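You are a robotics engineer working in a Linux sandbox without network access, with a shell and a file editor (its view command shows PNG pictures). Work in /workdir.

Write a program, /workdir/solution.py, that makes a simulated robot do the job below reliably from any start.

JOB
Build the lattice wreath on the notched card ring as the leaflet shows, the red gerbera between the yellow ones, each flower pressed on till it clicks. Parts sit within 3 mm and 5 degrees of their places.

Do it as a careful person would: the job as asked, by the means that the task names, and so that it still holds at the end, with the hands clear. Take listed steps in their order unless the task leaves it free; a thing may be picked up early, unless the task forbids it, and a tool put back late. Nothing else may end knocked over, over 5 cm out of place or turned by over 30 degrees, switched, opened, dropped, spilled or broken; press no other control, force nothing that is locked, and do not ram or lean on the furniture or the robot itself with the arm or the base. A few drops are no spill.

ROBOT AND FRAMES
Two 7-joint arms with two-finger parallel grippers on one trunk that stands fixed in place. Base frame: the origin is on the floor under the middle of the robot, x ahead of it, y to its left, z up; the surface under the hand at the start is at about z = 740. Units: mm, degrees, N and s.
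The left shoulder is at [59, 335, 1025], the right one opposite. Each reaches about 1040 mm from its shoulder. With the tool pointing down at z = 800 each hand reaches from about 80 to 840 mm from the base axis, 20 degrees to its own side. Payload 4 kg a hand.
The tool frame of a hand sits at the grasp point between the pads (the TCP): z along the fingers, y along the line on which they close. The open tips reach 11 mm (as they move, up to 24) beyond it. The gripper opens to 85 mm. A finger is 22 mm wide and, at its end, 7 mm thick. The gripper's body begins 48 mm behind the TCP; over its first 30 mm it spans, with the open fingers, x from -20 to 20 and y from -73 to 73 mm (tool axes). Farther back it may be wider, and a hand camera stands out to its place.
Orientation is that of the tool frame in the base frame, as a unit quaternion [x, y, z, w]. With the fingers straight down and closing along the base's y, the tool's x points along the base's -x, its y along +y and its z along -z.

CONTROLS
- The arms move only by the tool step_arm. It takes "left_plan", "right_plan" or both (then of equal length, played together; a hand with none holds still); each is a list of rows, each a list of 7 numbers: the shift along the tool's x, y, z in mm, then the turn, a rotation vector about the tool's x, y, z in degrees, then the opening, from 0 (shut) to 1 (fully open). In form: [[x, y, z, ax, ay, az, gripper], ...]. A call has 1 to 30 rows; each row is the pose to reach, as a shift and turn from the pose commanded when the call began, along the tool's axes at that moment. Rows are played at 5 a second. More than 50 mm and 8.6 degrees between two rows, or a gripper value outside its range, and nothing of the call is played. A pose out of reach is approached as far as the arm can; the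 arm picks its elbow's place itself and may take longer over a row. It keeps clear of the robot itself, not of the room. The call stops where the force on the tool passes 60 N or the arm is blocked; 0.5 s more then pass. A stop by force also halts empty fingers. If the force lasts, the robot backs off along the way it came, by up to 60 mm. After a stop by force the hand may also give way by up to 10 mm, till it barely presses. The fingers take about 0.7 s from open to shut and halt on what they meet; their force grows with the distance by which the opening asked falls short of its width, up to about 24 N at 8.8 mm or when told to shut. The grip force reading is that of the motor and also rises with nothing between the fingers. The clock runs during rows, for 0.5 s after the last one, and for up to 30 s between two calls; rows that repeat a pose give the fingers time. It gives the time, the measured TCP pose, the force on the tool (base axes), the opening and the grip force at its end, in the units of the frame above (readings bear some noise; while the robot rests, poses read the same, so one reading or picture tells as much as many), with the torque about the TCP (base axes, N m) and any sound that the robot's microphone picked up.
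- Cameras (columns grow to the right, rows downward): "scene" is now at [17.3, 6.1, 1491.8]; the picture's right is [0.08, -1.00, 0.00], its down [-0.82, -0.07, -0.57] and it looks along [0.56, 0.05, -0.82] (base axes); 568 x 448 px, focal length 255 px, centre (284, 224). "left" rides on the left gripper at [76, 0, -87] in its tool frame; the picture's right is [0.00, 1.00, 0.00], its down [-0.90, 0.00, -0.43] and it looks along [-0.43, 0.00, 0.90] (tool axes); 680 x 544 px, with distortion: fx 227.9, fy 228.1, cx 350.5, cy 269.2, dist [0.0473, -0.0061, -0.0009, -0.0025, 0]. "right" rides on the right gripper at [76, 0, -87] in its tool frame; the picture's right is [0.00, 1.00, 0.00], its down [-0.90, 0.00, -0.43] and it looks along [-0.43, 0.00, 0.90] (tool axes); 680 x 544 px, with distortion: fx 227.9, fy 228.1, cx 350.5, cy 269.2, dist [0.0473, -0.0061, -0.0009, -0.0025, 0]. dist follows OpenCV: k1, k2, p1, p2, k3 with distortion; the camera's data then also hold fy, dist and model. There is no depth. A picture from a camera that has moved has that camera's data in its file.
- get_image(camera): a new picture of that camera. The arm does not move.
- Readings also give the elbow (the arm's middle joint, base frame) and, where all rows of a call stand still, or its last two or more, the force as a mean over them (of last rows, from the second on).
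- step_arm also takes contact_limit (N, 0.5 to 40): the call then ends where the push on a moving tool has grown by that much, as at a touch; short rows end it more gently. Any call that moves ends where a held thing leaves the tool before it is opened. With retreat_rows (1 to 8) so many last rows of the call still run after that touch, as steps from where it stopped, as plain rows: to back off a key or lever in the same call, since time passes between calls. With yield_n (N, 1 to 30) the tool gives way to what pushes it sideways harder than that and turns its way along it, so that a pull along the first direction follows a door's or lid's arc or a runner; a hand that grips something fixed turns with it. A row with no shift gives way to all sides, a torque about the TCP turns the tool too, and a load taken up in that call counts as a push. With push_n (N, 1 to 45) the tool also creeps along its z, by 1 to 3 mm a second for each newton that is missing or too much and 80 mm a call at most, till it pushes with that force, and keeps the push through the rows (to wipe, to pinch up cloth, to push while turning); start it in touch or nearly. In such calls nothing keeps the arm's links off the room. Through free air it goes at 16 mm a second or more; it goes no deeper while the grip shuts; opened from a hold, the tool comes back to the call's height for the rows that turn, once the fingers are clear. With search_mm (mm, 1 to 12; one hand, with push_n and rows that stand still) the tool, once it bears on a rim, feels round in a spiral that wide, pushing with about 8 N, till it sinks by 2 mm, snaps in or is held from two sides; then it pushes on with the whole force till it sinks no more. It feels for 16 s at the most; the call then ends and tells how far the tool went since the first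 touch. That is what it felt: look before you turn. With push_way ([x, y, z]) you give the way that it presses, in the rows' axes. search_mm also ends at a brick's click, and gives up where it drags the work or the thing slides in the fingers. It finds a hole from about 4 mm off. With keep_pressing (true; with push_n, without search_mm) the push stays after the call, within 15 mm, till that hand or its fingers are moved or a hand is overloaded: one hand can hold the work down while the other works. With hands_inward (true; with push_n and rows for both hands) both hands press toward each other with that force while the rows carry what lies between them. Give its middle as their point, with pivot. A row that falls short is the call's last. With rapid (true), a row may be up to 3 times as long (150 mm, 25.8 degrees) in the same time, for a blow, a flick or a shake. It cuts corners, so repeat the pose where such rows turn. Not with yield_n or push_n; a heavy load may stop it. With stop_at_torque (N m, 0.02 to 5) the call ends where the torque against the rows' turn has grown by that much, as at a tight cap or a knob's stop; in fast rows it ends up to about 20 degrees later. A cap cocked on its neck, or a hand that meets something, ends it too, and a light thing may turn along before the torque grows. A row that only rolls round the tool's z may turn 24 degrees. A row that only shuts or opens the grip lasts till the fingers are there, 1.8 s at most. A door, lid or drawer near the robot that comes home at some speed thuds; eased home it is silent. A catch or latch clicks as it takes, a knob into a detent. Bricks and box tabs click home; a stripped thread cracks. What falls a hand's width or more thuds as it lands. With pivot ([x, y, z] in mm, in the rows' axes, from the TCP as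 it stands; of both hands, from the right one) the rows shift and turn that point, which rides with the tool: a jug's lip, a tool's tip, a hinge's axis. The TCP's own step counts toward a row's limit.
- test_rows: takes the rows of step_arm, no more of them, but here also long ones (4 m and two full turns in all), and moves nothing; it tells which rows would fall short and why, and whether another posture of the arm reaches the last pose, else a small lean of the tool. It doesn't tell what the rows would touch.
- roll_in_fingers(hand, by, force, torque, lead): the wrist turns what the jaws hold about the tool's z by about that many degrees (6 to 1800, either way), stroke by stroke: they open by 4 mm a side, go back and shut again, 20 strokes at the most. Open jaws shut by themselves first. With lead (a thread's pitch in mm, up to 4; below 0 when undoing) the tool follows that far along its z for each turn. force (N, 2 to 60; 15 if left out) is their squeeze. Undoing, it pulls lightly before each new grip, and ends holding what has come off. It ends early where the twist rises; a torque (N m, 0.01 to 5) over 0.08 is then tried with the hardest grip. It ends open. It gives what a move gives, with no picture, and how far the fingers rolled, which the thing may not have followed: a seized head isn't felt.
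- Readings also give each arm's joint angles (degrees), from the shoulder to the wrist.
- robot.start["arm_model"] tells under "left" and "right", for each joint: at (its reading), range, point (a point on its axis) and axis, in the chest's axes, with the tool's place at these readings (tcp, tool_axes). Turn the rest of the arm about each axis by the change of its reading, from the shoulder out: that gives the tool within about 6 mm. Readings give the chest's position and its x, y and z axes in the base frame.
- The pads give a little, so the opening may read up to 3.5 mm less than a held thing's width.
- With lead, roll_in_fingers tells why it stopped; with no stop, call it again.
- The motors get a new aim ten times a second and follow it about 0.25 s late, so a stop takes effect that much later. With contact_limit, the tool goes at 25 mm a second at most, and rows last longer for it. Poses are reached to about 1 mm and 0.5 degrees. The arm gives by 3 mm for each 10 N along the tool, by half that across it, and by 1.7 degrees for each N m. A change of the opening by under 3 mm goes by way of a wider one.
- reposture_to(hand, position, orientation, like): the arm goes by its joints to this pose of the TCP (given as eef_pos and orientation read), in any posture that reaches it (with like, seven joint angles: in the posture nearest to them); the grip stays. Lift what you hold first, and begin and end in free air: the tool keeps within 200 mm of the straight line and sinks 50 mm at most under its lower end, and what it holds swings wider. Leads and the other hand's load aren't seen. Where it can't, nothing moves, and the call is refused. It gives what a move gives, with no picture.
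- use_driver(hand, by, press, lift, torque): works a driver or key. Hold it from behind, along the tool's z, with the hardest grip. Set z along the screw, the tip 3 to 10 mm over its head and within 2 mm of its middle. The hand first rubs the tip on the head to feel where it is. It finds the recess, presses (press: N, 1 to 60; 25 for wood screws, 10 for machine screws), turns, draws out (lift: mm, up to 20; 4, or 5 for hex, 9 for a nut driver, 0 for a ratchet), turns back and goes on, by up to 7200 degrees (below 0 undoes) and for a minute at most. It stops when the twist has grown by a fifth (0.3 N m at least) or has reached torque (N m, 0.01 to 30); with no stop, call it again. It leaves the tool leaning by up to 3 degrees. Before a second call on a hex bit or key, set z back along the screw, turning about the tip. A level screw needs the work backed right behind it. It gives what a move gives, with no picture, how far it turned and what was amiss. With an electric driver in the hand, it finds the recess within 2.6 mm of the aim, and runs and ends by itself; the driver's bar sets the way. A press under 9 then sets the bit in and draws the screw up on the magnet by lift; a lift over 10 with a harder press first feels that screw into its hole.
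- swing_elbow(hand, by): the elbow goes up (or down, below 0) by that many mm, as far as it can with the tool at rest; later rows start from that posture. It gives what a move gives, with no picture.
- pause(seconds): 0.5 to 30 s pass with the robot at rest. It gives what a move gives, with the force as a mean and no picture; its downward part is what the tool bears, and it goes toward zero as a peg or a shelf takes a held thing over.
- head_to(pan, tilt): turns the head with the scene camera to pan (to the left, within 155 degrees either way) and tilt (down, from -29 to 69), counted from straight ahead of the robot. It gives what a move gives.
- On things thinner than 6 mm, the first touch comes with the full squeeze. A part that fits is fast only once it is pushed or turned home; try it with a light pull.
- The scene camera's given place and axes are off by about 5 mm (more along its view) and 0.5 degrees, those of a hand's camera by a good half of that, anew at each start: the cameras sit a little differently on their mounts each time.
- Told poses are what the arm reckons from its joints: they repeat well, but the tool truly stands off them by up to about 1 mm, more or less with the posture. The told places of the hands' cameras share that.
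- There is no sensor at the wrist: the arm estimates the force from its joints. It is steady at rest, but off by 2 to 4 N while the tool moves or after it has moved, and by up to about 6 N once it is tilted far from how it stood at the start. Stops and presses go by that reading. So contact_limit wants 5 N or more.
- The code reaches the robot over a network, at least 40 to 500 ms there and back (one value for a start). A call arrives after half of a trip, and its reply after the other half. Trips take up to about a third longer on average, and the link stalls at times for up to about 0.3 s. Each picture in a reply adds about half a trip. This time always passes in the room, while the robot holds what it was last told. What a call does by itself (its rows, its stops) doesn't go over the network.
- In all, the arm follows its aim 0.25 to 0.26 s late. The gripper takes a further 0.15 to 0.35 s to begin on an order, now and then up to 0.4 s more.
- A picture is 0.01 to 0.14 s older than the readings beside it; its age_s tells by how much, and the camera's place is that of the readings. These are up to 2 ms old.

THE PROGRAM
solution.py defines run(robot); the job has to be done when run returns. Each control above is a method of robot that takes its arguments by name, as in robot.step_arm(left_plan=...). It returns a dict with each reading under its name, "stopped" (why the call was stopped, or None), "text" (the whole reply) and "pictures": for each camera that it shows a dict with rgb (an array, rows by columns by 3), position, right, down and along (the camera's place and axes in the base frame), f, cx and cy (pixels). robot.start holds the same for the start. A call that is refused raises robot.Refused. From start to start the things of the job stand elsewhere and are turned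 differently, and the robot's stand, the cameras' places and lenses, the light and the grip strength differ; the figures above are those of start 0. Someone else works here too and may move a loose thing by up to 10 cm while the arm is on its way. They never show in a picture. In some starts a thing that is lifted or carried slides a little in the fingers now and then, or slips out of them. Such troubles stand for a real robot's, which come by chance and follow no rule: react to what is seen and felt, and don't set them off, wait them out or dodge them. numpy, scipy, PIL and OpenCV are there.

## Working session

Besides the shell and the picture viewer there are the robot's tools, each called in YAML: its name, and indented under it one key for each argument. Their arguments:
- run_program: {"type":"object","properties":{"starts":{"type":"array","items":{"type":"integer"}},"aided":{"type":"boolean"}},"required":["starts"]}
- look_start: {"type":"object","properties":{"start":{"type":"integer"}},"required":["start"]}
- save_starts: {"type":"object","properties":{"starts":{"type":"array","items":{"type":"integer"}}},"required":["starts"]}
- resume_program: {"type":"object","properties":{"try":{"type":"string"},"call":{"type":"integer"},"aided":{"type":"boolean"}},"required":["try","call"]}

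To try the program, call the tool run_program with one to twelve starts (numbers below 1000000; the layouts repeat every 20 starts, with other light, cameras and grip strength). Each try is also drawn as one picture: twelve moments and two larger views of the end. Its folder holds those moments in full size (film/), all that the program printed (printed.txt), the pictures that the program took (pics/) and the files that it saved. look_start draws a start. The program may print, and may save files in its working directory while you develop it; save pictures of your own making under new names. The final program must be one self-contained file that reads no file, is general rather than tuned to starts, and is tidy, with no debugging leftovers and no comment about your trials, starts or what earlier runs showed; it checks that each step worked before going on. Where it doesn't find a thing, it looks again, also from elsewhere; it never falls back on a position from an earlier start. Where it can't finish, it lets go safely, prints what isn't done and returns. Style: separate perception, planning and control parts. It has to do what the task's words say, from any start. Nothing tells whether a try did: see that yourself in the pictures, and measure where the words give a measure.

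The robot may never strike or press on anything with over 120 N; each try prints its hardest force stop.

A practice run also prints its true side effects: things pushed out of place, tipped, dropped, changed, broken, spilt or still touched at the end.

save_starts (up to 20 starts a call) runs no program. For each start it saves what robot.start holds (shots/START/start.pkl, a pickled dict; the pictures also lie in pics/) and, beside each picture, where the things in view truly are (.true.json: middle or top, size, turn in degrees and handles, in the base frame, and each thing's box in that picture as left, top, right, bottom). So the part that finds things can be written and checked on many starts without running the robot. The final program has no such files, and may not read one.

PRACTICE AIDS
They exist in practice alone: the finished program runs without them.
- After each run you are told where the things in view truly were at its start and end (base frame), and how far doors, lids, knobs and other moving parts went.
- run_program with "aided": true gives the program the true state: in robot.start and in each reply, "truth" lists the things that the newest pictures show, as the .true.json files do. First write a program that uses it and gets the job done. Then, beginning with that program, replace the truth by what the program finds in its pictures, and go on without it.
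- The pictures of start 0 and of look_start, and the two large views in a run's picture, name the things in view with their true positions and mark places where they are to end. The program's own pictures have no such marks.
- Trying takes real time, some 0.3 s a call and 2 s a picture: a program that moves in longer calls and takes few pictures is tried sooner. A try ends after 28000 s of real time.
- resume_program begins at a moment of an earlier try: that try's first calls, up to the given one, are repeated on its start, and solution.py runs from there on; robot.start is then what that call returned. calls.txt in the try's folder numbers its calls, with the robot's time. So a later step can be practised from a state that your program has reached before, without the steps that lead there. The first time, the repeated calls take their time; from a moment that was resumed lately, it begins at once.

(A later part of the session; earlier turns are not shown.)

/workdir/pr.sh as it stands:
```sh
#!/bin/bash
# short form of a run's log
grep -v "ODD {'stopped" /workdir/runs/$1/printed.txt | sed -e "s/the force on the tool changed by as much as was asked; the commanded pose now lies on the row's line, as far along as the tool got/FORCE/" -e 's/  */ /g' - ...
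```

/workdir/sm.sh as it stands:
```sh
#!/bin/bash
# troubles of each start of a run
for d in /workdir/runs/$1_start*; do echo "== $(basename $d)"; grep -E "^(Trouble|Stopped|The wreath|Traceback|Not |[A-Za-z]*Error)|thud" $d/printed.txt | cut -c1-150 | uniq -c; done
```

run_program:
  starts: [20,21,22,23,24,25,26,27,28,29,30,31]
  aided: true

```text
start 20: the program ran to its end; ended at 620 s after 405 calls; force stops 0; side effects: none; picture: runs/014_start20/film.png
truly, at the start (base frame, mm): notched card ring middle [397.0, 50.0, 766.0], turned -90.0 degrees; long lattice stick middle [365.0, -127.0, 757.0], turned 1.0 degrees; long lattice stick middle [366.0, -154.0, 757.0], turned 1.0 degrees; long lattice stick middle [367.0, -181.0, 757.0], turned 1.0 degrees; short lattice stick middle [369.0, -289.0, 757.0], turned 1.0 degrees; short lattice stick middle [635.0, -183.0, 743.0], turned 111.0 degrees; long lattice stick middle [367.0, -208.0, 757.0], turned 1.0 degrees; long lattice stick middle [368.0, -235.0, 757.0], turned 1.0 degrees; long lattice stick middle [368.0, -262.0, 757.0], turned 1.0 degrees; short lattice stick middle [370.0, -343.0, 757.0], turned 1.0 degrees; short lattice stick middle [441.0, -473.0, 743.0], turned 166.0 degrees; bronze plait middle [405.0, 377.0, 747.0], turned -89.0 degrees; fern sprig middle [601.0, 145.0, 744.0], turned 90.0 degrees; fern sprig middle [669.0, -1.0, 744.0], turned -87.0 degrees; fern sprig middle [597.0, -142.0, 749.0], turned -169.0 degrees; fern sprig middle [637.0, -280.0, 744.0], turned 153.0 degrees
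truly, at the end (base frame, mm): notched card ring middle [392.0, 48.0, 766.0], turned -89.0 degrees; long lattice stick middle [392.0, 48.0, 748.0], turned 91.0 degrees; long lattice stick middle [430.0, 48.0, 748.0], turned 91.0 degrees; long lattice stick middle [353.0, 47.0, 748.0], turned 91.0 degrees; short lattice stick middle [468.0, 49.0, 748.0], turned 91.0 degrees; short lattice stick middle [393.0, -28.0, 755.0], turned 1.0 degrees; long lattice stick middle [391.0, 48.0, 755.0], turned 1.0 degrees; long lattice stick middle [393.0, 10.0, 755.0], turned 1.0 degrees; long lattice stick middle [391.0, 86.0, 755.0], turned 1.0 degrees; short lattice stick middle [315.0, 46.0, 748.0], turned 91.0 degrees; short lattice stick middle [390.0, 124.0, 755.0], turned -179.0 degrees; bronze plait middle [391.0, 47.0, 767.0], turned -89.0 degrees; fern sprig middle [367.0, -80.0, 778.0], turned 179.0 degrees; fern sprig middle [262.0, 58.0, 778.0], turned -105.0 degrees; fern sprig middle [376.0, 177.0, 778.0], turned 17.0 degrees; fern sprig middle [518.0, 78.0, 778.0], turned 93.0 degrees

start 21: the program ran to its end; ended at 744 s after 393 calls; force stops 0; side effects: none; picture: runs/014_start21/film.png
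truly, at the start (base frame, mm): notched card ring middle [447.0, -18.0, 766.0], turned -90.0 degrees; long lattice stick middle [429.0, -227.0, 757.0], turned -5.0 degrees; long lattice stick middle [426.0, -254.0, 757.0], turned -5.0 degrees; long lattice stick middle [424.0, -281.0, 757.0], turned -5.0 degrees; short lattice stick middle [414.0, -388.0, 757.0], turned -5.0 degrees; short lattice stick middle [411.0, -415.0, 757.0], turned -5.0 degrees; long lattice stick middle [421.0, -308.0, 757.0], turned -5.0 degrees; long lattice stick middle [419.0, -335.0, 757.0], turned -5.0 degrees; long lattice stick middle [416.0, -362.0, 757.0], turned -5.0 degrees; short lattice stick middle [702.0, -292.0, 743.0], turned -155.0 degrees; short lattice stick middle [624.0, -502.0, 743.0], turned 178.0 degrees; bronze plait middle [428.0, 344.0, 747.0], turned -88.0 degrees; fern sprig middle [651.0, 113.0, 744.0], turned -106.0 degrees; fern sprig middle [651.0, -38.0, 744.0], turned -71.0 degrees; fern sprig middle [720.0, -314.0, 744.0], turned 26.0 degrees; fern sprig middle [630.0, -435.0, 744.0], turned -14.0 degrees
truly, at the end (base frame, mm): notched card ring middle [443.0, -18.0, 766.0], turned -89.0 degrees; long lattice stick middle [443.0, -18.0, 748.0], turned 91.0 degrees; long lattice stick middle [481.0, -17.0, 748.0], turned 91.0 degrees; long lattice stick middle [405.0, -18.0, 748.0], turned 91.0 degrees; short lattice stick middle [519.0, -16.0, 748.0], turned 91.0 degrees; short lattice stick middle [368.0, -19.0, 748.0], turned 91.0 degrees; long lattice stick middle [443.0, -18.0, 755.0], turned 1.0 degrees; long lattice stick middle [444.0, -56.0, 755.0], turned 1.0 degrees; long lattice stick middle [442.0, 20.0, 755.0], turned 1.0 degrees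; short lattice stick middle [445.0, -94.0, 755.0], turned -179.0 degrees; short lattice stick middle [441.0, 58.0, 755.0], turned -179.0 degrees; bronze plait middle [442.0, -18.0, 767.0], turned -89.0 degrees; fern sprig middle [418.0, -146.0, 778.0], turned -180.0 degrees; fern sprig middle [313.0, -7.0, 778.0], turned -106.0 degrees; fern sprig middle [569.0, 12.0, 778.0], turned 94.0 degrees; fern sprig middle [427.0, 111.0, 778.0], turned 17.0 degrees

start 22: the program ran to its end; ended at 676 s after 462 calls; force stops 0; side effects: none; picture: runs/014_start22/film.png
truly, at the start (base frame, mm): notched card ring middle [497.0, 100.0, 766.0], turned -90.0 degrees; long lattice stick middle [479.0, -86.0, 757.0], turned 0.0 degrees; long lattice stick middle [479.0, -113.0, 757.0], turned 0.0 degrees; long lattice stick middle [479.0, -140.0, 757.0], turned 0.0 degrees; short lattice stick middle [478.0, -248.0, 757.0], turned 0.0 degrees; short lattice stick middle [478.0, -275.0, 757.0], turned 0.0 degrees; long lattice stick middle [479.0, -167.0, 757.0], turned 0.0 degrees; long lattice stick middle [478.0, -194.0, 757.0], turned 0.0 degrees; long lattice stick middle [478.0, -221.0, 757.0], turned 0.0 degrees; short lattice stick middle [442.0, -412.0, 743.0], turned -7.0 degrees; short lattice stick middle [815.0, -236.0, 747.0], turned -163.0 degrees; bronze plait middle [483.0, 439.0, 747.0], turned -89.0 degrees; fern sprig middle [688.0, 219.0, 744.0], turned 100.0 degrees; fern sprig middle [718.0, 27.0, 744.0], turned 110.0 degrees; fern sprig middle [701.0, -113.0, 744.0], turned -160.0 degrees; fern sprig middle [753.0, -256.0, 744.0], turned 175.0 degrees
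truly, at the end (base frame, mm): notched card ring middle [505.0, 95.0, 766.0], turned -89.0 degrees; long lattice stick middle [504.0, 133.0, 755.0], turned -179.0 degrees; long lattice stick middle [505.0, 95.0, 748.0], turned -89.0 degrees; long lattice stick middle [543.0, 96.0, 748.0], turned -89.0 degrees; short lattice stick middle [581.0, 97.0, 748.0], turned -89.0 degrees; short lattice stick middle [429.0, 93.0, 748.0], turned 91.0 degrees; long lattice stick middle [467.0, 94.0, 748.0], turned 91.0 degrees; long lattice stick middle [505.0, 95.0, 755.0], turned 1.0 degrees; long lattice stick middle [506.0, 57.0, 755.0], turned 1.0 degrees; short lattice stick middle [508.0, 19.0, 755.0], turned 1.0 degrees; short lattice stick middle [504.0, 171.0, 755.0], turned -179.0 degrees; bronze plait middle [506.0, 94.0, 767.0], turned -89.0 degrees; fern sprig middle [632.0, 126.0, 778.0], turned 94.0 degrees; fern sprig middle [488.0, 223.0, 778.0], turned 17.0 degrees; fern sprig middle [376.0, 105.0, 778.0], turned -105.0 degrees; fern sprig middle [482.0, -33.0, 778.0], turned -180.0 degrees

start 23: the program ran to its end; ended at 774 s after 473 calls; force stops 0; side effects: none; picture: runs/014_start23/film.png
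truly, at the start (base frame, mm): notched card ring middle [486.0, -2.0, 766.0], turned -89.0 degrees; long lattice stick middle [466.0, -184.0, 757.0], turned 1.0 degrees; long lattice stick middle [467.0, -211.0, 757.0], turned 1.0 degrees; long lattice stick middle [467.0, -238.0, 757.0], turned 1.0 degrees; short lattice stick middle [470.0, -346.0, 757.0], turned 1.0 degrees; short lattice stick middle [529.0, -511.0, 743.0], turned 9.0 degrees; long lattice stick middle [468.0, -265.0, 757.0], turned 1.0 degrees; long lattice stick middle [469.0, -292.0, 757.0], turned 1.0 degrees; long lattice stick middle [469.0, -319.0, 757.0], turned 1.0 degrees; short lattice stick middle [706.0, -378.0, 743.0], turned -90.0 degrees; short lattice stick middle [472.0, -427.0, 757.0], turned 1.0 degrees; bronze plait middle [487.0, 345.0, 747.0], turned -87.0 degrees; fern sprig middle [704.0, 138.0, 744.0], turned -86.0 degrees; fern sprig middle [700.0, -19.0, 744.0], turned -94.0 degrees; fern sprig middle [708.0, -159.0, 744.0], turned -120.0 degrees; fern sprig middle [741.0, -339.0, 748.0], turned 32.0 degrees
truly, at the end (base frame, mm): notched card ring middle [443.0, -26.0, 766.0], turned -88.0 degrees; long lattice stick middle [443.0, -27.0, 748.0], turned 92.0 degrees; long lattice stick middle [481.0, -25.0, 748.0], turned 92.0 degrees; long lattice stick middle [405.0, -27.0, 748.0], turned 92.0 degrees; short lattice stick middle [518.0, -24.0, 748.0], turned 92.0 degrees; short lattice stick middle [445.0, -102.0, 755.0], turned 2.0 degrees; long lattice stick middle [441.0, -26.0, 755.0], turned 2.0 degrees; long lattice stick middle [443.0, -64.0, 755.0], turned 2.0 degrees; long lattice stick middle [440.0, 12.0, 755.0], turned 2.0 degrees; short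 lattice stick middle [439.0, 49.0, 755.0], turned -178.0 degrees; short lattice stick middle [366.0, -30.0, 748.0], turned 92.0 degrees; bronze plait middle [442.0, -26.0, 767.0], turned -88.0 degrees; fern sprig middle [312.0, -18.0, 778.0], turned -104.0 degrees; fern sprig middle [420.0, -155.0, 778.0], turned -180.0 degrees; fern sprig middle [424.0, 103.0, 778.0], turned 18.0 degrees; fern sprig middle [568.0, 6.0, 778.0], turned 94.0 degrees

start 24: the program ran to its end; ended at 577 s after 392 calls; force stops 0; side effects: none; picture: runs/014_start24/film.png
truly, at the start (base frame, mm): notched card ring middle [379.0, -57.0, 766.0], turned -88.0 degrees; long lattice stick middle [379.0, -241.0, 757.0], turned 1.0 degrees; long lattice stick middle [380.0, -268.0, 757.0], turned 1.0 degrees; long lattice stick middle [380.0, -295.0, 757.0], turned 1.0 degrees; short lattice stick middle [381.0, -403.0, 757.0], turned 1.0 degrees; short lattice stick middle [385.0, -580.0, 743.0], turned -19.0 degrees; long lattice stick middle [380.0, -322.0, 757.0], turned 1.0 degrees; long lattice stick middle [380.0, -349.0, 757.0], turned 1.0 degrees; long lattice stick middle [381.0, -376.0, 757.0], turned 1.0 degrees; short lattice stick middle [381.0, -457.0, 757.0], turned 1.0 degrees; short lattice stick middle [602.0, -401.0, 746.0], turned 82.0 degrees; bronze plait middle [395.0, 298.0, 747.0], turned -89.0 degrees; fern sprig middle [579.0, -11.0, 744.0], turned -99.0 degrees; fern sprig middle [649.0, -21.0, 744.0], turned 85.0 degrees; fern sprig middle [601.0, -174.0, 744.0], turned 40.0 degrees; fern sprig middle [577.0, -495.0, 744.0], turned 102.0 degrees
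truly, at the end (base frame, mm): notched card ring middle [380.0, -56.0, 766.0], turned -88.0 degrees; long lattice stick middle [380.0, -57.0, 748.0], turned 92.0 degrees; long lattice stick middle [418.0, -54.0, 748.0], turned 92.0 degrees; long lattice stick middle [342.0, -58.0, 748.0], turned 92.0 degrees; short lattice stick middle [455.0, -53.0, 748.0], turned 92.0 degrees; short lattice stick middle [377.0, 20.0, 755.0], turned 2.0 degrees; long lattice stick middle [380.0, -56.0, 755.0], turned 2.0 degrees; long lattice stick middle [381.0, -94.0, 755.0], turned 2.0 degrees; long lattice stick middle [378.0, -18.0, 755.0], turned 2.0 degrees; short lattice stick middle [383.0, -132.0, 755.0], turned 2.0 degrees; short lattice stick middle [304.0, -59.0, 748.0], turned 92.0 degrees; bronze plait middle [379.0, -55.0, 767.0], turned -88.0 degrees; fern sprig middle [250.0, -48.0, 778.0], turned -104.0 degrees; fern sprig middle [362.0, 72.0, 778.0], turned 18.0 degrees; fern sprig middle [505.0, -24.0, 778.0], turned 94.0 degrees; fern sprig middle [357.0, -184.0, 778.0], turned -179.0 degrees

start 25: the program ran to its end; ended at 667 s after 385 calls; force stops 0; side effects: none; picture: runs/014_start25/film.png
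truly, at the start (base frame, mm): notched card ring middle [434.0, 19.0, 766.0], turned -92.0 degrees; long lattice stick middle [441.0, -176.0, 757.0], turned -8.0 degrees; long lattice stick middle [437.0, -202.0, 757.0], turned -8.0 degrees; long lattice stick middle [433.0, -229.0, 757.0], turned -8.0 degrees; short lattice stick middle [419.0, -336.0, 757.0], turned -8.0 degrees; short lattice stick middle [415.0, -363.0, 757.0], turned -8.0 degrees; long lattice stick middle [430.0, -256.0, 757.0], turned -8.0 degrees; long lattice stick middle [426.0, -283.0, 757.0], turned -8.0 degrees; long lattice stick middle [423.0, -309.0, 757.0], turned -8.0 degrees; short lattice stick middle [649.0, -355.0, 747.0], turned 99.0 degrees; short lattice stick middle [384.0, -485.0, 746.0], turned 38.0 degrees; bronze plait middle [460.0, 378.0, 747.0], turned -91.0 degrees; fern sprig middle [653.0, 189.0, 744.0], turned -95.0 degrees; fern sprig middle [630.0, 8.0, 744.0], turned -84.0 degrees; fern sprig middle [735.0, -264.0, 744.0], turned -77.0 degrees; fern sprig middle [636.0, -343.0, 744.0], turned 177.0 degrees
truly, at the end (base frame, mm): notched card ring middle [431.0, 19.0, 766.0], turned -92.0 degrees; long lattice stick middle [431.0, 19.0, 748.0], turned 88.0 degrees; long lattice stick middle [469.0, 18.0, 748.0], turned 88.0 degrees; long lattice stick middle [393.0, 21.0, 748.0], turned 88.0 degrees; short lattice stick middle [507.0, 17.0, 748.0], turned 88.0 degrees; short lattice stick middle [355.0, 22.0, 748.0], turned 88.0 degrees; long lattice stick middle [430.0, 19.0, 755.0], turned -1.0 degrees; long lattice stick middle [429.0, -19.0, 755.0], turned -2.0 degrees; long lattice stick middle [431.0, 57.0, 755.0], turned -2.0 degrees; short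 lattice stick middle [429.0, -56.0, 755.0], turned 178.0 degrees; short lattice stick middle [432.0, 96.0, 755.0], turned 179.0 degrees; bronze plait middle [430.0, 20.0, 767.0], turned -92.0 degrees; fern sprig middle [301.0, 35.0, 778.0], turned -108.0 degrees; fern sprig middle [558.0, 43.0, 778.0], turned 91.0 degrees; fern sprig middle [421.0, 149.0, 778.0], turned 15.0 degrees; fern sprig middle [401.0, -107.0, 778.0], turned 177.0 degrees

start 26: the program ran to its end; ended at 632 s after 407 calls; force stops 0; side effects: none; picture: runs/014_start26/film.png
truly, at the start (base frame, mm): notched card ring middle [397.0, 0.0, 766.0], turned -90.0 degrees; long lattice stick middle [388.0, -193.0, 757.0], turned 0.0 degrees; long lattice stick middle [388.0, -220.0, 757.0], turned 0.0 degrees; long lattice stick middle [388.0, -247.0, 757.0], turned 0.0 degrees; short lattice stick middle [405.0, -538.0, 743.0], turned 11.0 degrees; short lattice stick middle [388.0, -382.0, 757.0], turned 0.0 degrees; long lattice stick middle [388.0, -274.0, 757.0], turned 0.0 degrees; long lattice stick middle [388.0, -301.0, 757.0], turned 0.0 degrees; long lattice stick middle [388.0, -328.0, 757.0], turned 0.0 degrees; short lattice stick middle [388.0, -409.0, 757.0], turned 0.0 degrees; short lattice stick middle [619.0, -387.0, 743.0], turned 83.0 degrees; bronze plait middle [401.0, 337.0, 747.0], turned -90.0 degrees; fern sprig middle [611.0, 197.0, 744.0], turned 98.0 degrees; fern sprig middle [697.0, -319.0, 744.0], turned 45.0 degrees; fern sprig middle [572.0, -209.0, 744.0], turned -40.0 degrees; fern sprig middle [599.0, -338.0, 744.0], turned -101.0 degrees
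truly, at the end (base frame, mm): notched card ring middle [404.0, 1.0, 766.0], turned -89.0 degrees; long lattice stick middle [404.0, 0.0, 748.0], turned 91.0 degrees; long lattice stick middle [443.0, 1.0, 748.0], turned 91.0 degrees; long lattice stick middle [367.0, 0.0, 748.0], turned 91.0 degrees; short lattice stick middle [404.0, 76.0, 755.0], turned -179.0 degrees; short lattice stick middle [480.0, 1.0, 748.0], turned 91.0 degrees; long lattice stick middle [405.0, 0.0, 755.0], turned 1.0 degrees; long lattice stick middle [405.0, -37.0, 755.0], turned 1.0 degrees; long lattice stick middle [405.0, 38.0, 755.0], turned 0.0 degrees; short lattice stick middle [328.0, 0.0, 748.0], turned 91.0 degrees; short lattice stick middle [405.0, -75.0, 755.0], turned -179.0 degrees; bronze plait middle [405.0, 1.0, 767.0], turned -89.0 degrees; fern sprig middle [531.0, 29.0, 778.0], turned 93.0 degrees; fern sprig middle [276.0, 13.0, 778.0], turned -105.0 degrees; fern sprig middle [390.0, 129.0, 778.0], turned 17.0 degrees; fern sprig middle [379.0, -126.0, 778.0], turned 179.0 degrees

start 27: the program ran to its end; ended at 611 s after 414 calls; force stops 0; side effects: none; picture: runs/014_start27/film.png
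truly, at the start (base frame, mm): notched card ring middle [397.0, -50.0, 766.0], turned -90.0 degrees; long lattice stick middle [370.0, -226.0, 757.0], turned 2.0 degrees; long lattice stick middle [371.0, -253.0, 757.0], turned 2.0 degrees; long lattice stick middle [372.0, -280.0, 757.0], turned 2.0 degrees; short lattice stick middle [375.0, -387.0, 757.0], turned 2.0 degrees; short lattice stick middle [376.0, -414.0, 757.0], turned 2.0 degrees; long lattice stick middle [373.0, -306.0, 757.0], turned 2.0 degrees; long lattice stick middle [373.0, -333.0, 757.0], turned 2.0 degrees; long lattice stick middle [374.0, -360.0, 757.0], turned 2.0 degrees; short lattice stick middle [687.0, -452.0, 743.0], turned -101.0 degrees; short lattice stick middle [463.0, -603.0, 743.0], turned 176.0 degrees; bronze plait middle [389.0, 308.0, 747.0], turned -90.0 degrees; fern sprig middle [622.0, 18.0, 744.0], turned 13.0 degrees; fern sprig middle [561.0, -345.0, 744.0], turned -87.0 degrees; fern sprig middle [653.0, -311.0, 744.0], turned -103.0 degrees; fern sprig middle [614.0, -486.0, 744.0], turned -16.0 degrees
truly, at the end (base frame, mm): notched card ring middle [401.0, -55.0, 766.0], turned -89.0 degrees; long lattice stick middle [401.0, -55.0, 748.0], turned 91.0 degrees; long lattice stick middle [439.0, -55.0, 748.0], turned 91.0 degrees; long lattice stick middle [363.0, -56.0, 748.0], turned 91.0 degrees; short lattice stick middle [476.0, -55.0, 748.0], turned 91.0 degrees; short lattice stick middle [325.0, -56.0, 748.0], turned 91.0 degrees; long lattice stick middle [400.0, -55.0, 755.0], turned 1.0 degrees; long lattice stick middle [401.0, -93.0, 755.0], turned 1.0 degrees; long lattice stick middle [400.0, -17.0, 755.0], turned 1.0 degrees; short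 lattice stick middle [399.0, 21.0, 755.0], turned 1.0 degrees; short lattice stick middle [402.0, -131.0, 755.0], turned -179.0 degrees; bronze plait middle [401.0, -55.0, 767.0], turned -89.0 degrees; fern sprig middle [272.0, -44.0, 778.0], turned -105.0 degrees; fern sprig middle [385.0, 73.0, 778.0], turned 17.0 degrees; fern sprig middle [526.0, -26.0, 778.0], turned 93.0 degrees; fern sprig middle [376.0, -183.0, 778.0], turned 179.0 degrees

start 28: the program ran to its end; ended at 762 s after 450 calls; force stops 0; side effects: none; picture: runs/014_start28/film.png
truly, at the start (base frame, mm): notched card ring middle [427.0, 84.0, 766.0], turned -89.0 degrees; long lattice stick middle [427.0, -114.0, 757.0], turned 1.0 degrees; long lattice stick middle [428.0, -141.0, 757.0], turned 1.0 degrees; long lattice stick middle [428.0, -168.0, 757.0], turned 1.0 degrees; short lattice stick middle [657.0, -226.0, 746.0], turned -95.0 degrees; short lattice stick middle [431.0, -303.0, 757.0], turned 1.0 degrees; long lattice stick middle [429.0, -195.0, 757.0], turned 1.0 degrees; long lattice stick middle [429.0, -222.0, 757.0], turned 1.0 degrees; long lattice stick middle [430.0, -249.0, 757.0], turned 1.0 degrees; short lattice stick middle [432.0, -330.0, 757.0], turned 1.0 degrees; short lattice stick middle [449.0, -454.0, 746.0], turned 62.0 degrees; bronze plait middle [436.0, 448.0, 747.0], turned -94.0 degrees; fern sprig middle [679.0, 86.0, 744.0], turned -86.0 degrees; fern sprig middle [674.0, -223.0, 751.0], turned -25.0 degrees; fern sprig middle [673.0, -121.0, 745.0], turned 13.0 degrees; fern sprig middle [434.0, -455.0, 752.0], turned -160.0 degrees
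truly, at the end (base frame, mm): notched card ring middle [427.0, 83.0, 766.0], turned -88.0 degrees; long lattice stick middle [426.0, 83.0, 748.0], turned 92.0 degrees; long lattice stick middle [465.0, 85.0, 748.0], turned 92.0 degrees; long lattice stick middle [389.0, 82.0, 748.0], turned 92.0 degrees; short lattice stick middle [431.0, 8.0, 755.0], turned -178.0 degrees; short lattice stick middle [502.0, 86.0, 748.0], turned 92.0 degrees; long lattice stick middle [427.0, 83.0, 755.0], turned 2.0 degrees; long lattice stick middle [428.0, 45.0, 755.0], turned 2.0 degrees; long lattice stick middle [425.0, 121.0, 755.0], turned 2.0 degrees; short lattice stick middle [351.0, 81.0, 748.0], turned 92.0 degrees; short lattice stick middle [424.0, 159.0, 755.0], turned -178.0 degrees; bronze plait middle [427.0, 83.0, 767.0], turned -88.0 degrees; fern sprig middle [297.0, 91.0, 778.0], turned -104.0 degrees; fern sprig middle [553.0, 116.0, 778.0], turned 94.0 degrees; fern sprig middle [408.0, 211.0, 778.0], turned 18.0 degrees; fern sprig middle [405.0, -44.0, 778.0], turned -179.0 degrees

start 29: the program ran to its end; ended at 618 s after 405 calls; force stops 0; side effects: none; picture: runs/014_start29/film.png
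truly, at the start (base frame, mm): notched card ring middle [383.0, 35.0, 766.0], turned -86.0 degrees; long lattice stick middle [370.0, -174.0, 757.0], turned -1.0 degrees; long lattice stick middle [369.0, -201.0, 757.0], turned -1.0 degrees; long lattice stick middle [369.0, -228.0, 757.0], turned -1.0 degrees; short lattice stick middle [629.0, -238.0, 743.0], turned 167.0 degrees; short lattice stick middle [506.0, -521.0, 743.0], turned 19.0 degrees; long lattice stick middle [368.0, -255.0, 757.0], turned -1.0 degrees; long lattice stick middle [367.0, -282.0, 757.0], turned -1.0 degrees; long lattice stick middle [367.0, -309.0, 757.0], turned -1.0 degrees; short lattice stick middle [365.0, -390.0, 757.0], turned -1.0 degrees; short lattice stick middle [364.0, -417.0, 757.0], turned -1.0 degrees; bronze plait middle [400.0, 381.0, 747.0], turned -89.0 degrees; fern sprig middle [654.0, 89.0, 744.0], turned -107.0 degrees; fern sprig middle [640.0, -40.0, 744.0], turned 46.0 degrees; fern sprig middle [626.0, -155.0, 744.0], turned -3.0 degrees; fern sprig middle [609.0, -385.0, 744.0], turned 98.0 degrees
truly, at the end (base frame, mm): notched card ring middle [380.0, 41.0, 766.0], turned -85.0 degrees; long lattice stick middle [379.0, 42.0, 748.0], turned 95.0 degrees; long lattice stick middle [417.0, 45.0, 748.0], turned 94.0 degrees; long lattice stick middle [342.0, 39.0, 748.0], turned 94.0 degrees; short lattice stick middle [304.0, 36.0, 748.0], turned -85.0 degrees; short lattice stick middle [373.0, 117.0, 755.0], turned -175.0 degrees; long lattice stick middle [379.0, 42.0, 755.0], turned 4.0 degrees; long lattice stick middle [382.0, 4.0, 755.0], turned 5.0 degrees; long lattice stick middle [376.0, 80.0, 755.0], turned 5.0 degrees; short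 lattice stick middle [455.0, 48.0, 748.0], turned 94.0 degrees; short lattice stick middle [385.0, -34.0, 755.0], turned 5.0 degrees; bronze plait middle [380.0, 42.0, 767.0], turned -85.0 degrees; fern sprig middle [249.0, 45.0, 778.0], turned -102.0 degrees; fern sprig middle [503.0, 79.0, 778.0], turned 97.0 degrees; fern sprig middle [356.0, 170.0, 778.0], turned 21.0 degrees; fern sprig middle [362.0, -87.0, 778.0], turned -177.0 degrees

start 30: the program ran to its end; ended at 610 s after 419 calls; force stops 0; side effects: none; picture: runs/014_start30/film.png
truly, at the start (base frame, mm): notched card ring middle [442.0, 8.0, 766.0], turned -90.0 degrees; long lattice stick middle [420.0, -176.0, 757.0], turned 2.0 degrees; long lattice stick middle [421.0, -203.0, 757.0], turned 2.0 degrees; long lattice stick middle [422.0, -230.0, 757.0], turned 2.0 degrees; short lattice stick middle [426.0, -338.0, 757.0], turned 2.0 degrees; short lattice stick middle [426.0, -365.0, 757.0], turned 2.0 degrees; long lattice stick middle [423.0, -257.0, 757.0], turned 2.0 degrees; long lattice stick middle [424.0, -284.0, 757.0], turned 2.0 degrees; long lattice stick middle [425.0, -311.0, 757.0], turned 2.0 degrees; short lattice stick middle [427.0, -392.0, 757.0], turned 2.0 degrees; short lattice stick middle [695.0, -334.0, 746.0], turned -109.0 degrees; bronze plait middle [443.0, 389.0, 747.0], turned -86.0 degrees; fern sprig middle [678.0, 151.0, 744.0], turned -112.0 degrees; fern sprig middle [642.0, 16.0, 744.0], turned -104.0 degrees; fern sprig middle [697.0, -193.0, 744.0], turned 170.0 degrees; fern sprig middle [659.0, -419.0, 744.0], turned -173.0 degrees
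truly, at the end (base frame, mm): notched card ring middle [446.0, 10.0, 766.0], turned -89.0 degrees; long lattice stick middle [445.0, 10.0, 748.0], turned 91.0 degrees; long lattice stick middle [484.0, 12.0, 748.0], turned 91.0 degrees; long lattice stick middle [408.0, 9.0, 748.0], turned 91.0 degrees; short lattice stick middle [522.0, 11.0, 748.0], turned 91.0 degrees; short lattice stick middle [370.0, 8.0, 748.0], turned 91.0 degrees; long lattice stick middle [445.0, 10.0, 755.0], turned 1.0 degrees; long lattice stick middle [446.0, -28.0, 755.0], turned 1.0 degrees; long lattice stick middle [445.0, 48.0, 755.0], turned 1.0 degrees; short lattice stick middle [447.0, -66.0, 755.0], turned 1.0 degrees; short lattice stick middle [444.0, 86.0, 755.0], turned 2.0 degrees; bronze plait middle [447.0, 11.0, 767.0], turned -89.0 degrees; fern sprig middle [422.0, -117.0, 778.0], turned 179.0 degrees; fern sprig middle [429.0, 140.0, 778.0], turned 18.0 degrees; fern sprig middle [572.0, 41.0, 778.0], turned 94.0 degrees; fern sprig middle [317.0, 21.0, 778.0], turned -104.0 degrees

start 31: the program ran to its end; ended at 620 s after 428 calls; force stops 0; side effects: none; picture: runs/014_start31/film.png
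truly, at the start (base frame, mm): notched card ring middle [397.0, 0.0, 766.0], turned -90.0 degrees; long lattice stick middle [394.0, -185.0, 757.0], turned 6.0 degrees; long lattice stick middle [397.0, -212.0, 757.0], turned 6.0 degrees; long lattice stick middle [399.0, -239.0, 757.0], turned 6.0 degrees; short lattice stick middle [411.0, -346.0, 757.0], turned 6.0 degrees; short lattice stick middle [608.0, -167.0, 748.0], turned -102.0 degrees; long lattice stick middle [402.0, -266.0, 757.0], turned 6.0 degrees; long lattice stick middle [405.0, -293.0, 757.0], turned 6.0 degrees; long lattice stick middle [408.0, -319.0, 757.0], turned 6.0 degrees; short lattice stick middle [382.0, -531.0, 743.0], turned 7.0 degrees; short lattice stick middle [419.0, -427.0, 757.0], turned 6.0 degrees; bronze plait middle [394.0, 334.0, 747.0], turned -91.0 degrees; fern sprig middle [609.0, 107.0, 744.0], turned -91.0 degrees; fern sprig middle [629.0, -101.0, 744.0], turned -86.0 degrees; fern sprig middle [677.0, -322.0, 744.0], turned 24.0 degrees; fern sprig middle [645.0, -416.0, 744.0], turned -14.0 degrees
truly, at the end (base frame, mm): notched card ring middle [395.0, 4.0, 766.0], turned -89.0 degrees; long lattice stick middle [395.0, 4.0, 748.0], turned 92.0 degrees; long lattice stick middle [433.0, 5.0, 748.0], turned 91.0 degrees; long lattice stick middle [357.0, 3.0, 748.0], turned 91.0 degrees; short lattice stick middle [471.0, 7.0, 748.0], turned 91.0 degrees; short lattice stick middle [319.0, 3.0, 748.0], turned 91.0 degrees; long lattice stick middle [395.0, 5.0, 755.0], turned 1.0 degrees; long lattice stick middle [396.0, -34.0, 755.0], turned 1.0 degrees; long lattice stick middle [394.0, 43.0, 755.0], turned 1.0 degrees; short lattice stick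 middle [393.0, 81.0, 755.0], turned 1.0 degrees; short lattice stick middle [397.0, -71.0, 755.0], turned 1.0 degrees; bronze plait middle [394.0, 5.0, 767.0], turned -89.0 degrees; fern sprig middle [266.0, 15.0, 778.0], turned -104.0 degrees; fern sprig middle [379.0, 133.0, 778.0], turned 17.0 degrees; fern sprig middle [522.0, 35.0, 778.0], turned 92.0 degrees; fern sprig middle [371.0, -124.0, 778.0], turned -179.0 degrees
```

```bash
cd /workdir; ./sm.sh 014; ./pr.sh 014_start23 | grep "done" | cut -c1-120; ls runs/014_start23/film | tail -4
```

```text
== 014_start20
      1 The wreath is built.
== 014_start21
      1 The wreath is built.
== 014_start22
      4 Trouble with a long stick: the fingers closed to 12 mm, not 7
      1 Trouble with a fern: it slipped out of the fingers
      1 The wreath is built.
== 014_start23
      1 Trouble with a short stick: the fingers closed to 0 mm, not 7
      2 Trouble with the plait: it slipped out of the fingers
      1 Trouble with a yellow flower: it isn't where it was seen
      1 Trouble with a yellow flower: it doesn't show between the fingers
      1 Trouble with a yellow flower: it didn't click
      1 The wreath is built.
== 014_start24
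      1 Trouble with a white flower: it isn't where it was seen
      1 The wreath is built.
== 014_start25
      1 The wreath is built.
== 014_start26
      1 The wreath is built.
== 014_start27
      1 Trouble with a short stick: the fingers closed to 12 mm, not 7
      1 The wreath is built.
== 014_start28
      1   #302 step_arm stopped in row 10 (right hand): the held thing left the tool; the commanded pose is now the measured one thud [([584.8, -239.4, 848.7]
      1 Trouble with a fern: it slipped out of the fingers
      1 The wreath is built.
== 014_start29
      1   #270 step_arm stopped in row 14 (right hand): the held thing left the tool; the commanded pose is now the measured one thud [([536.8, -96.4, 847.4],
      1 Trouble with a fern: it slipped out of the fingers
      1 The wreath is built.
== 014_start30
      4 Trouble with a long stick: the fingers closed to 12 mm, not 7
      1 The wreath is built.
== 014_start31
      2 Trouble with a fern: it slipped out of the fingers
      1 The wreath is built.
#22 t=36.2 done the set-up of the left hand; ring [447.58 -25.37] 0.57 true-est [0.42 0.37 0. ] yaw -89.0 tilt 0
#40 t=71.2 done the set-up of the right hand; ring [447.74 -24.95] 0.66 true-est [ 0.26 -0.05 0. ] yaw -89.0 tilt 0
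#59 t=106.2 done a long stick; ring [447.09 -24.46] 0.71 true-est [ 0.91 -0.54 0. ] yaw -89.0 tilt 0
#75 t=130.8 done a long stick; ring [446.11 -24.69] 0.77 true-est [ 0.89 -0.31 0. ] yaw -89.0 tilt 0
#91 t=155.5 done a long stick; ring [445.53 -24.94] 0.81 true-est [ 1.47 -0.06 0. ] yaw -89.0 tilt 0
#107 t=180.0 done a short stick; ring [444.41 -24.82] 0.80 true-est [ 0.59 -0.18 0. ] yaw -89.0 tilt 0
#133 t=221.8 done a short stick; ring [443.56 -25.21] 0.82 true-est [1.44 0.21 0. ] yaw -89.0 tilt 0
#149 t=246.0 done a long stick; ring [443.78 -25.05] 1.02 true-est [1.22 0.05 0. ] yaw -89.0 tilt 0
#165 t=267.7 done a long stick; ring [443.94 -25.28] 1.08 true-est [1.06 0.28 0. ] yaw -89.0 tilt 0
#181 t=291.0 done a long stick; ring [443.72 -24.67] 1.20 true-est [ 1.28 -0.33 0. ] yaw -89.0 tilt 0
#197 t=315.1 done a short stick; ring [443.95 -24.33] 1.33 true-est [0.05 0.33 0. ] yaw -89.0 tilt 0
#233 t=370.9 done a short stick; ring [443.73 -24.32] 1.51 true-est [ 1.27 -0.68 0. ] yaw -89.0 tilt 0
#281 t=465.4 done the plait; ring [443.27 -25.36] 1.56 true-est [0.73 0.36 0. ] yaw -89.0 tilt 0
#298 t=489.3 done a fern; ring [442.89 -25.69] 1.79 true-est [1.11 0.69 0. ] yaw -89.0 tilt 0
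#317 t=523.1 done a fern; ring [443.48 -24.59] 1.79 true-est [ 0.52 -0.41 0. ] yaw -89.0 tilt 0
#334 t=548.4 done a fern; ring [442.71 -24.7 ] 1.96 true-est [ 1.29 -0.3 0. ] yaw -88.0 tilt 0
#354 t=579.2 done a fern; ring [442.56 -25.8 ] 1.80 true-est [1.44 0.8 0. ] yaw -88.0 tilt 0
#375 t=611.4 done a yellow flower; ring [442.88 -25.57] 1.80 true-est [1.12 0.57 0. ] yaw -89.0 tilt 0
#390 t=635.4 done a red flower; ring [442.7 -25.79] 1.76 true-est [1.3 0.79 0. ] yaw -89.0 tilt 0
#442 t=723.6 done a yellow flower; ring [443.41 -26.17] 1.72 true-est [1.59 0.17 0. ] yaw -89.0 tilt 0
#457 t=748.3 done a white flower; ring [444.01 -26.87] 1.61 true-est [-1.01 0.87 0. ] yaw -88.0 tilt 0
#472 t=771.0 done a white flower; ring [442.38 -26.96] 2.19 true-est [0.62 0.96 0. ] yaw -88.0 tilt 0
08_477s.png
09_624s.png
10_695s.png
11_774s.png
```

```bash
cd /workdir; cd tmp; export OMP_NUM_THREADS=1; cat > ends.py <<'E'
from tl import *
I=[]
for d in sorted(glob.glob(f'../runs/{sys.argv[1]}_start*')):
    im=cv2.imread(d+'/film.png')[:,:,::-1];print(im.shape);break
print(os.listdir(d),os.listdir(d+'/film'))
E
python3 ends.py 014
```

```text
(1000, 1280, 3)
['film', 'calls.txt', 'solution.py', 'printed.txt', 'pics', 'log.pkl', 'film.png'] ['06_192s.png', '11_620s.png', '01_15s.png', '08_328s.png', '03_84s.png', '00_0s.png', '10_564s.png', '09_410s.png', '07_266s.png', '05_152s.png', '04_106s.png', '02_55s.png']
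```

View /workdir/runs/014_start23/film.png

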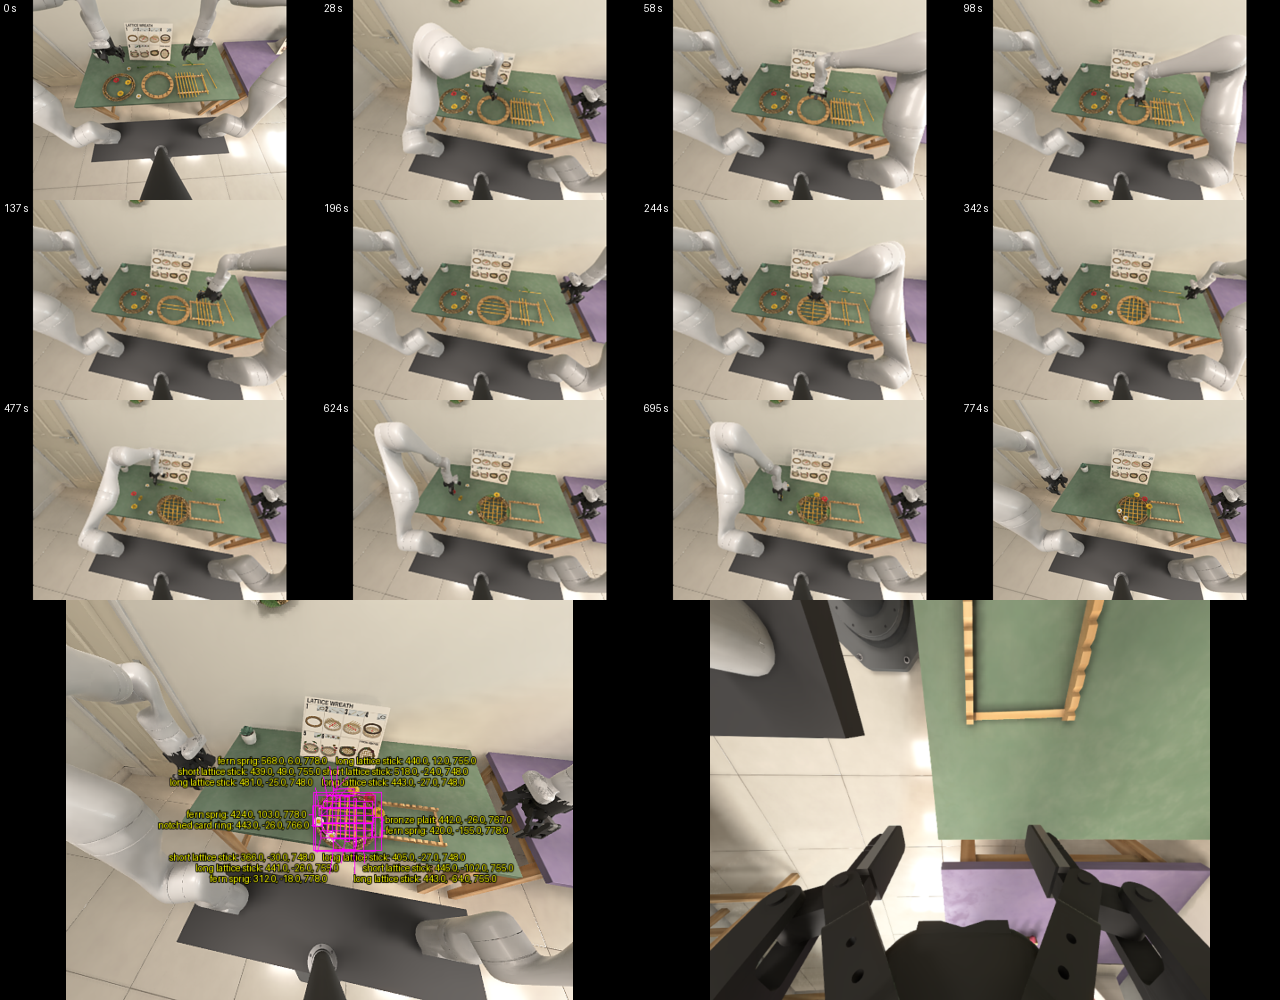

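```bash
cd /workdir; for s in 22 30 27; do echo == $s; ./pr.sh 014_start$s | grep -v "swing\|ODD" | grep -B1 -A2 "closed to" | cut -c1-170; done; for s in 22 28 29 31; do echo == $s; ./pr.sh 014_start$s | grep -v "swing\|ODD" | grep -B3 -A2 "fern: it slipped" | sed 's/the commanded pose is now the measured one//' | cut -c1-180; done
```

```text
== 22
 #158 seen right long [ 394.19 -207.35 758.41] yaw 90.1 tilt 0.0 L 264.8 true-est [ 83.81 120.35 -1.41] yaw 0.0 tilt 0
Trouble with a long stick: the fingers closed to 12 mm, not 7
 #168 seen right long [ 394.9 -209.39 754.95] yaw 90.1 tilt 0.4 L 270.8 true-est [ 84.1 122.39 2.05] yaw 0.0 tilt 0
Trouble with a long stick: the fingers closed to 12 mm, not 7
 #178 seen right long [ 395.5 -208.5 758.09] yaw 90.1 tilt 0.3 L 267.4 true-est [ 84.5 120.5 -1.09] yaw 0.0 tilt 0
Trouble with a long stick: the fingers closed to 12 mm, not 7
 #188 seen right long [ 396.39 -208.1 759.28] yaw 89.7 tilt 0.3 L 266.6 true-est [ 84.61 120.1 -2.28] yaw 0.0 tilt 0
Trouble with a long stick: the fingers closed to 12 mm, not 7
 #198 seen right long [482.89 -88.32 758.73] yaw -0.1 tilt 0.0 L 263.6 true-est [-0.89 0.32 -1.73] yaw 0.0 tilt 0
 #202 picked long in hand [-56.05 -0. 19.64] w 6.7 off aim [ 0.3 -0.34 0.13] yaw -0.0 tilt 0.2 tw 207 q7 -43.7 true-est [-1.33 -0.24 -1.32] yaw 0.0 tilt 0
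== 30
 #157 seen right long [ 340.69 -298.05 755.21] yaw 92.5 tilt 1.2 L 268.8 true-est [ 84.31 -12.95 1.79] yaw 2.0 tilt 0
Trouble with a long stick: the fingers closed to 12 mm, not 7
 #167 seen right long [ 341.65 -297.66 756.45] yaw 92.7 tilt 1.5 L 266.8 true-est [ 84.35 -12.34 0.55] yaw 3.0 tilt 0
Trouble with a long stick: the fingers closed to 12 mm, not 7
 #177 seen right long [ 342.64 -298.94 756.21] yaw 92.6 tilt 0.8 L 268.7 true-est [ 84.36 -11.06 0.79] yaw 3.0 tilt 0
Trouble with a long stick: the fingers closed to 12 mm, not 7
 #187 seen right long [ 343.18 -298.99 757.94] yaw -87.4 tilt 0.5 L 267.7 true-est [ 84.82 -11.01 -0.94] yaw 2.0 tilt 0
Trouble with a long stick: the fingers closed to 12 mm, not 7
 #197 seen right long [ 429.9 -310.27 757.52] yaw 2.6 tilt 0.2 L 264.0 true-est [-0.9 0.27 -0.52] yaw 2.0 tilt 0
 #201 picked long in hand [-56.29 -0. 19.68] w 6.8 off aim [ 0.22 -0.1 -0.25] yaw 2.9 tilt 0.4 tw 181 q7 25.5 true-est [-0.88 -0.31 -0.01] yaw 3.0 tilt 0
== 27
 #193 seen right stick [ 369.29 -223.36 741.49] yaw 1.4 tilt 1.7 L 183.9 true-est [28.71 97.36 13.51] yaw -180.0 tilt 0
Trouble with a short stick: the fingers closed to 12 mm, not 7
 #203 seen right short [ 688.16 -451.86 745.85] yaw 79.3 tilt 0.0 L 224.8 true-est [-1.16 -0.14 -2.85] yaw -101.0 tilt 0
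 #207 picked short in hand [-20.11 -0. 18.97] w 6.7 off aim [0.11 0.03 0.16] yaw 79.0 tilt 0.1 tw 92 q7 99.1 true-est [-0.12 -0.03 -2.35] yaw -101.0 tilt 1
== 22
 #345 release fern in hand [ 0.26 -0. 25.68] w 16.0 off aim [-0.09 0.29 -0.3 ] yaw 179.1 tilt 0.0 tw 34 q7 125.1 true-est [-0.35 -0.52 -2.2 ] yaw 180.0 tilt 0
#349 t=512.6 done a fern; ring [501.5 98.93] 0.94 true-est [-0.5 0.07 0. ] yaw -89.0 tilt 0
 #357 seen right fern [734.07 -17.17 740. ] yaw 110.0 tilt 1.5 L 0.0 true-est [-0.21 0.6 -1.72] yaw 110.0 tilt 0
Trouble with a fern: it slipped out of the fingers
 #368 seen right fern [741.09 -20.32 740. ] yaw 108.2 tilt 1.5 L 0.0 true-est [-0.57 0.28 -1.72] yaw 108.0 tilt 0
 #373 picked fern in hand [ 0.38 0.23 26.63] w 16.3 off aim [-0.04 -0.37 0.07] yaw 108.5 tilt 6.9 tw 96 q7 79.9 true-est [-0.12 0.49 -0.5 ] yaw 108.0 tilt 1
== 28
 #296 seen right fern [ 593.35 -341.08 740. ] yaw -94.0 tilt 0.0 L 0.0 true-est [-0.1 -0.53 -0.5 ] yaw -94.0 tilt 0
 #301 picked fern in hand [-0.78 0.09 25.48] w 16.0 off aim [0.03 0.07 0.05] yaw -94.0 tilt 0.1 tw 273 q7 -75.3 true-est [-0.12 -0.32 0.2 ] yaw -94.0 tilt 0
 #302 stopped in row 10 (right hand): the held thing left the tool;  thud [([584.8, -239.4, 848.7], 0.0)]
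Trouble with a fern: it slipped out of the fingers
 #309 seen right fern [ 585.65 -232.67 740. ] yaw -86.0 tilt 0.0 L 0.0 true-est [ 0.11 0.06 -0.5 ] yaw -86.0 tilt 0
 #314 picked fern in hand [-1.04 0.11 26.38] w 16.0 off aim [0.27 0.29 0.23] yaw -86.3 tilt 0.1 tw 277 q7 -81.6 true-est [ 0.14 -1.33 -0.1 ] yaw -86.0 tilt 0
== 29
 #264 seen right fern [ 615.07 -430.42 740. ] yaw 97.8 tilt 1.5 L 0.0 true-est [ 0.18 -0.53 -1.72] yaw 98.0 tilt 0
 #269 picked fern in hand [-0.77 0.02 25.81] w 16.0 off aim [0.01 0.21 0.37] yaw 96.7 tilt 1.5 tw 73 q7 109.6 true-est [-0.75 0.13 -1.09] yaw 97.0 tilt 0
 #270 stopped in row 14 (right hand): the held thing left the tool;  thud [([536.8, -96.4, 847.4], 0.0)]
Trouble with a fern: it slipped out of the fingers
 #276 seen right fern [607.4 -73.49 740. ] yaw 46.3 tilt 0.0 L 0.0 true-est [ 0.44 -0.1 -0.5 ] yaw 46.0 tilt 0
 #281 picked fern in hand [-0.45 0.05 26.09] w 16.0 off aim [0.3 0.38 0.38] yaw 46.0 tilt 0.2 tw 159 q7 29.2 true-est [ 0.26 -0.05 -0.52] yaw 46.0 tilt 0
== 31
 #248 plait [396.3 2.58 759.78] yaw 0.5 tilt 0.1 true-est [-0.31 -0.59 0.22] yaw -89.0 tilt 0 off seat 1.4
#248 t=351.4 done the plait; ring [397.21 2.2 ] 0.72 true-est [-0.21 -0.2 0. ] yaw -90.0 tilt 0
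 #254 seen right fern [626.06 -54.7 740. ] yaw -85.8 tilt 1.5 L 0.0 true-est [-0.49 -0.06 -1.72] yaw -86.0 tilt 0
Trouble with a fern: it slipped out of the fingers
 #267 seen right fern [626.18 -50.59 740. ] yaw -85.3 tilt 1.5 L 0.0 true-est [-0.02 -0.2 -1.72] yaw -85.0 tilt 0
 #272 picked fern in hand [-0.29 -0.03 25.89] w 16.0 off aim [-0.06 -0.02 -0.01] yaw -85.2 tilt 1.6 tw 292 q7 -106.9 true-est [-1.02 -0.52 -1.57] yaw -85.0 tilt 0
--
 #312 release fern in hand [-0.55 -0.04 25.63] w 16.0 off aim [-0.54 0.24 -0.12] yaw 92.4 tilt 0.2 tw 121 q7 46.3 true-est [-0.84 0.21 -0.37] yaw 93.0 tilt 1
#316 t=451.0 done a fern; ring [396.36 2.5 ] 0.85 true-est [-0.36 -0.5 0. ] yaw -89.0 tilt 0
 #320 seen right fern [ 599.99 -404.22 740. ] yaw -14.3 tilt 1.5 L 0.0 true-est [ 0.07 -0.37 -1.72] yaw -14.0 tilt 0
Trouble with a fern: it slipped out of the fingers
 #331 seen right fern [ 598.2 -403.63 740. ] yaw -13.3 tilt 0.0 L 0.0 true-est [-0.46 -0.71 -0.5 ] yaw -13.0 tilt 0
 #336 picked fern in hand [-0.52 -0.09 25.49] w 16.0 off aim [ 0.09 -0.23 0.33] yaw -13.8 tilt 0.1 tw 186 q7 -0.1 true-est [ 0.06 -0.26 -0.1 ] yaw -14.0 tilt 0
```

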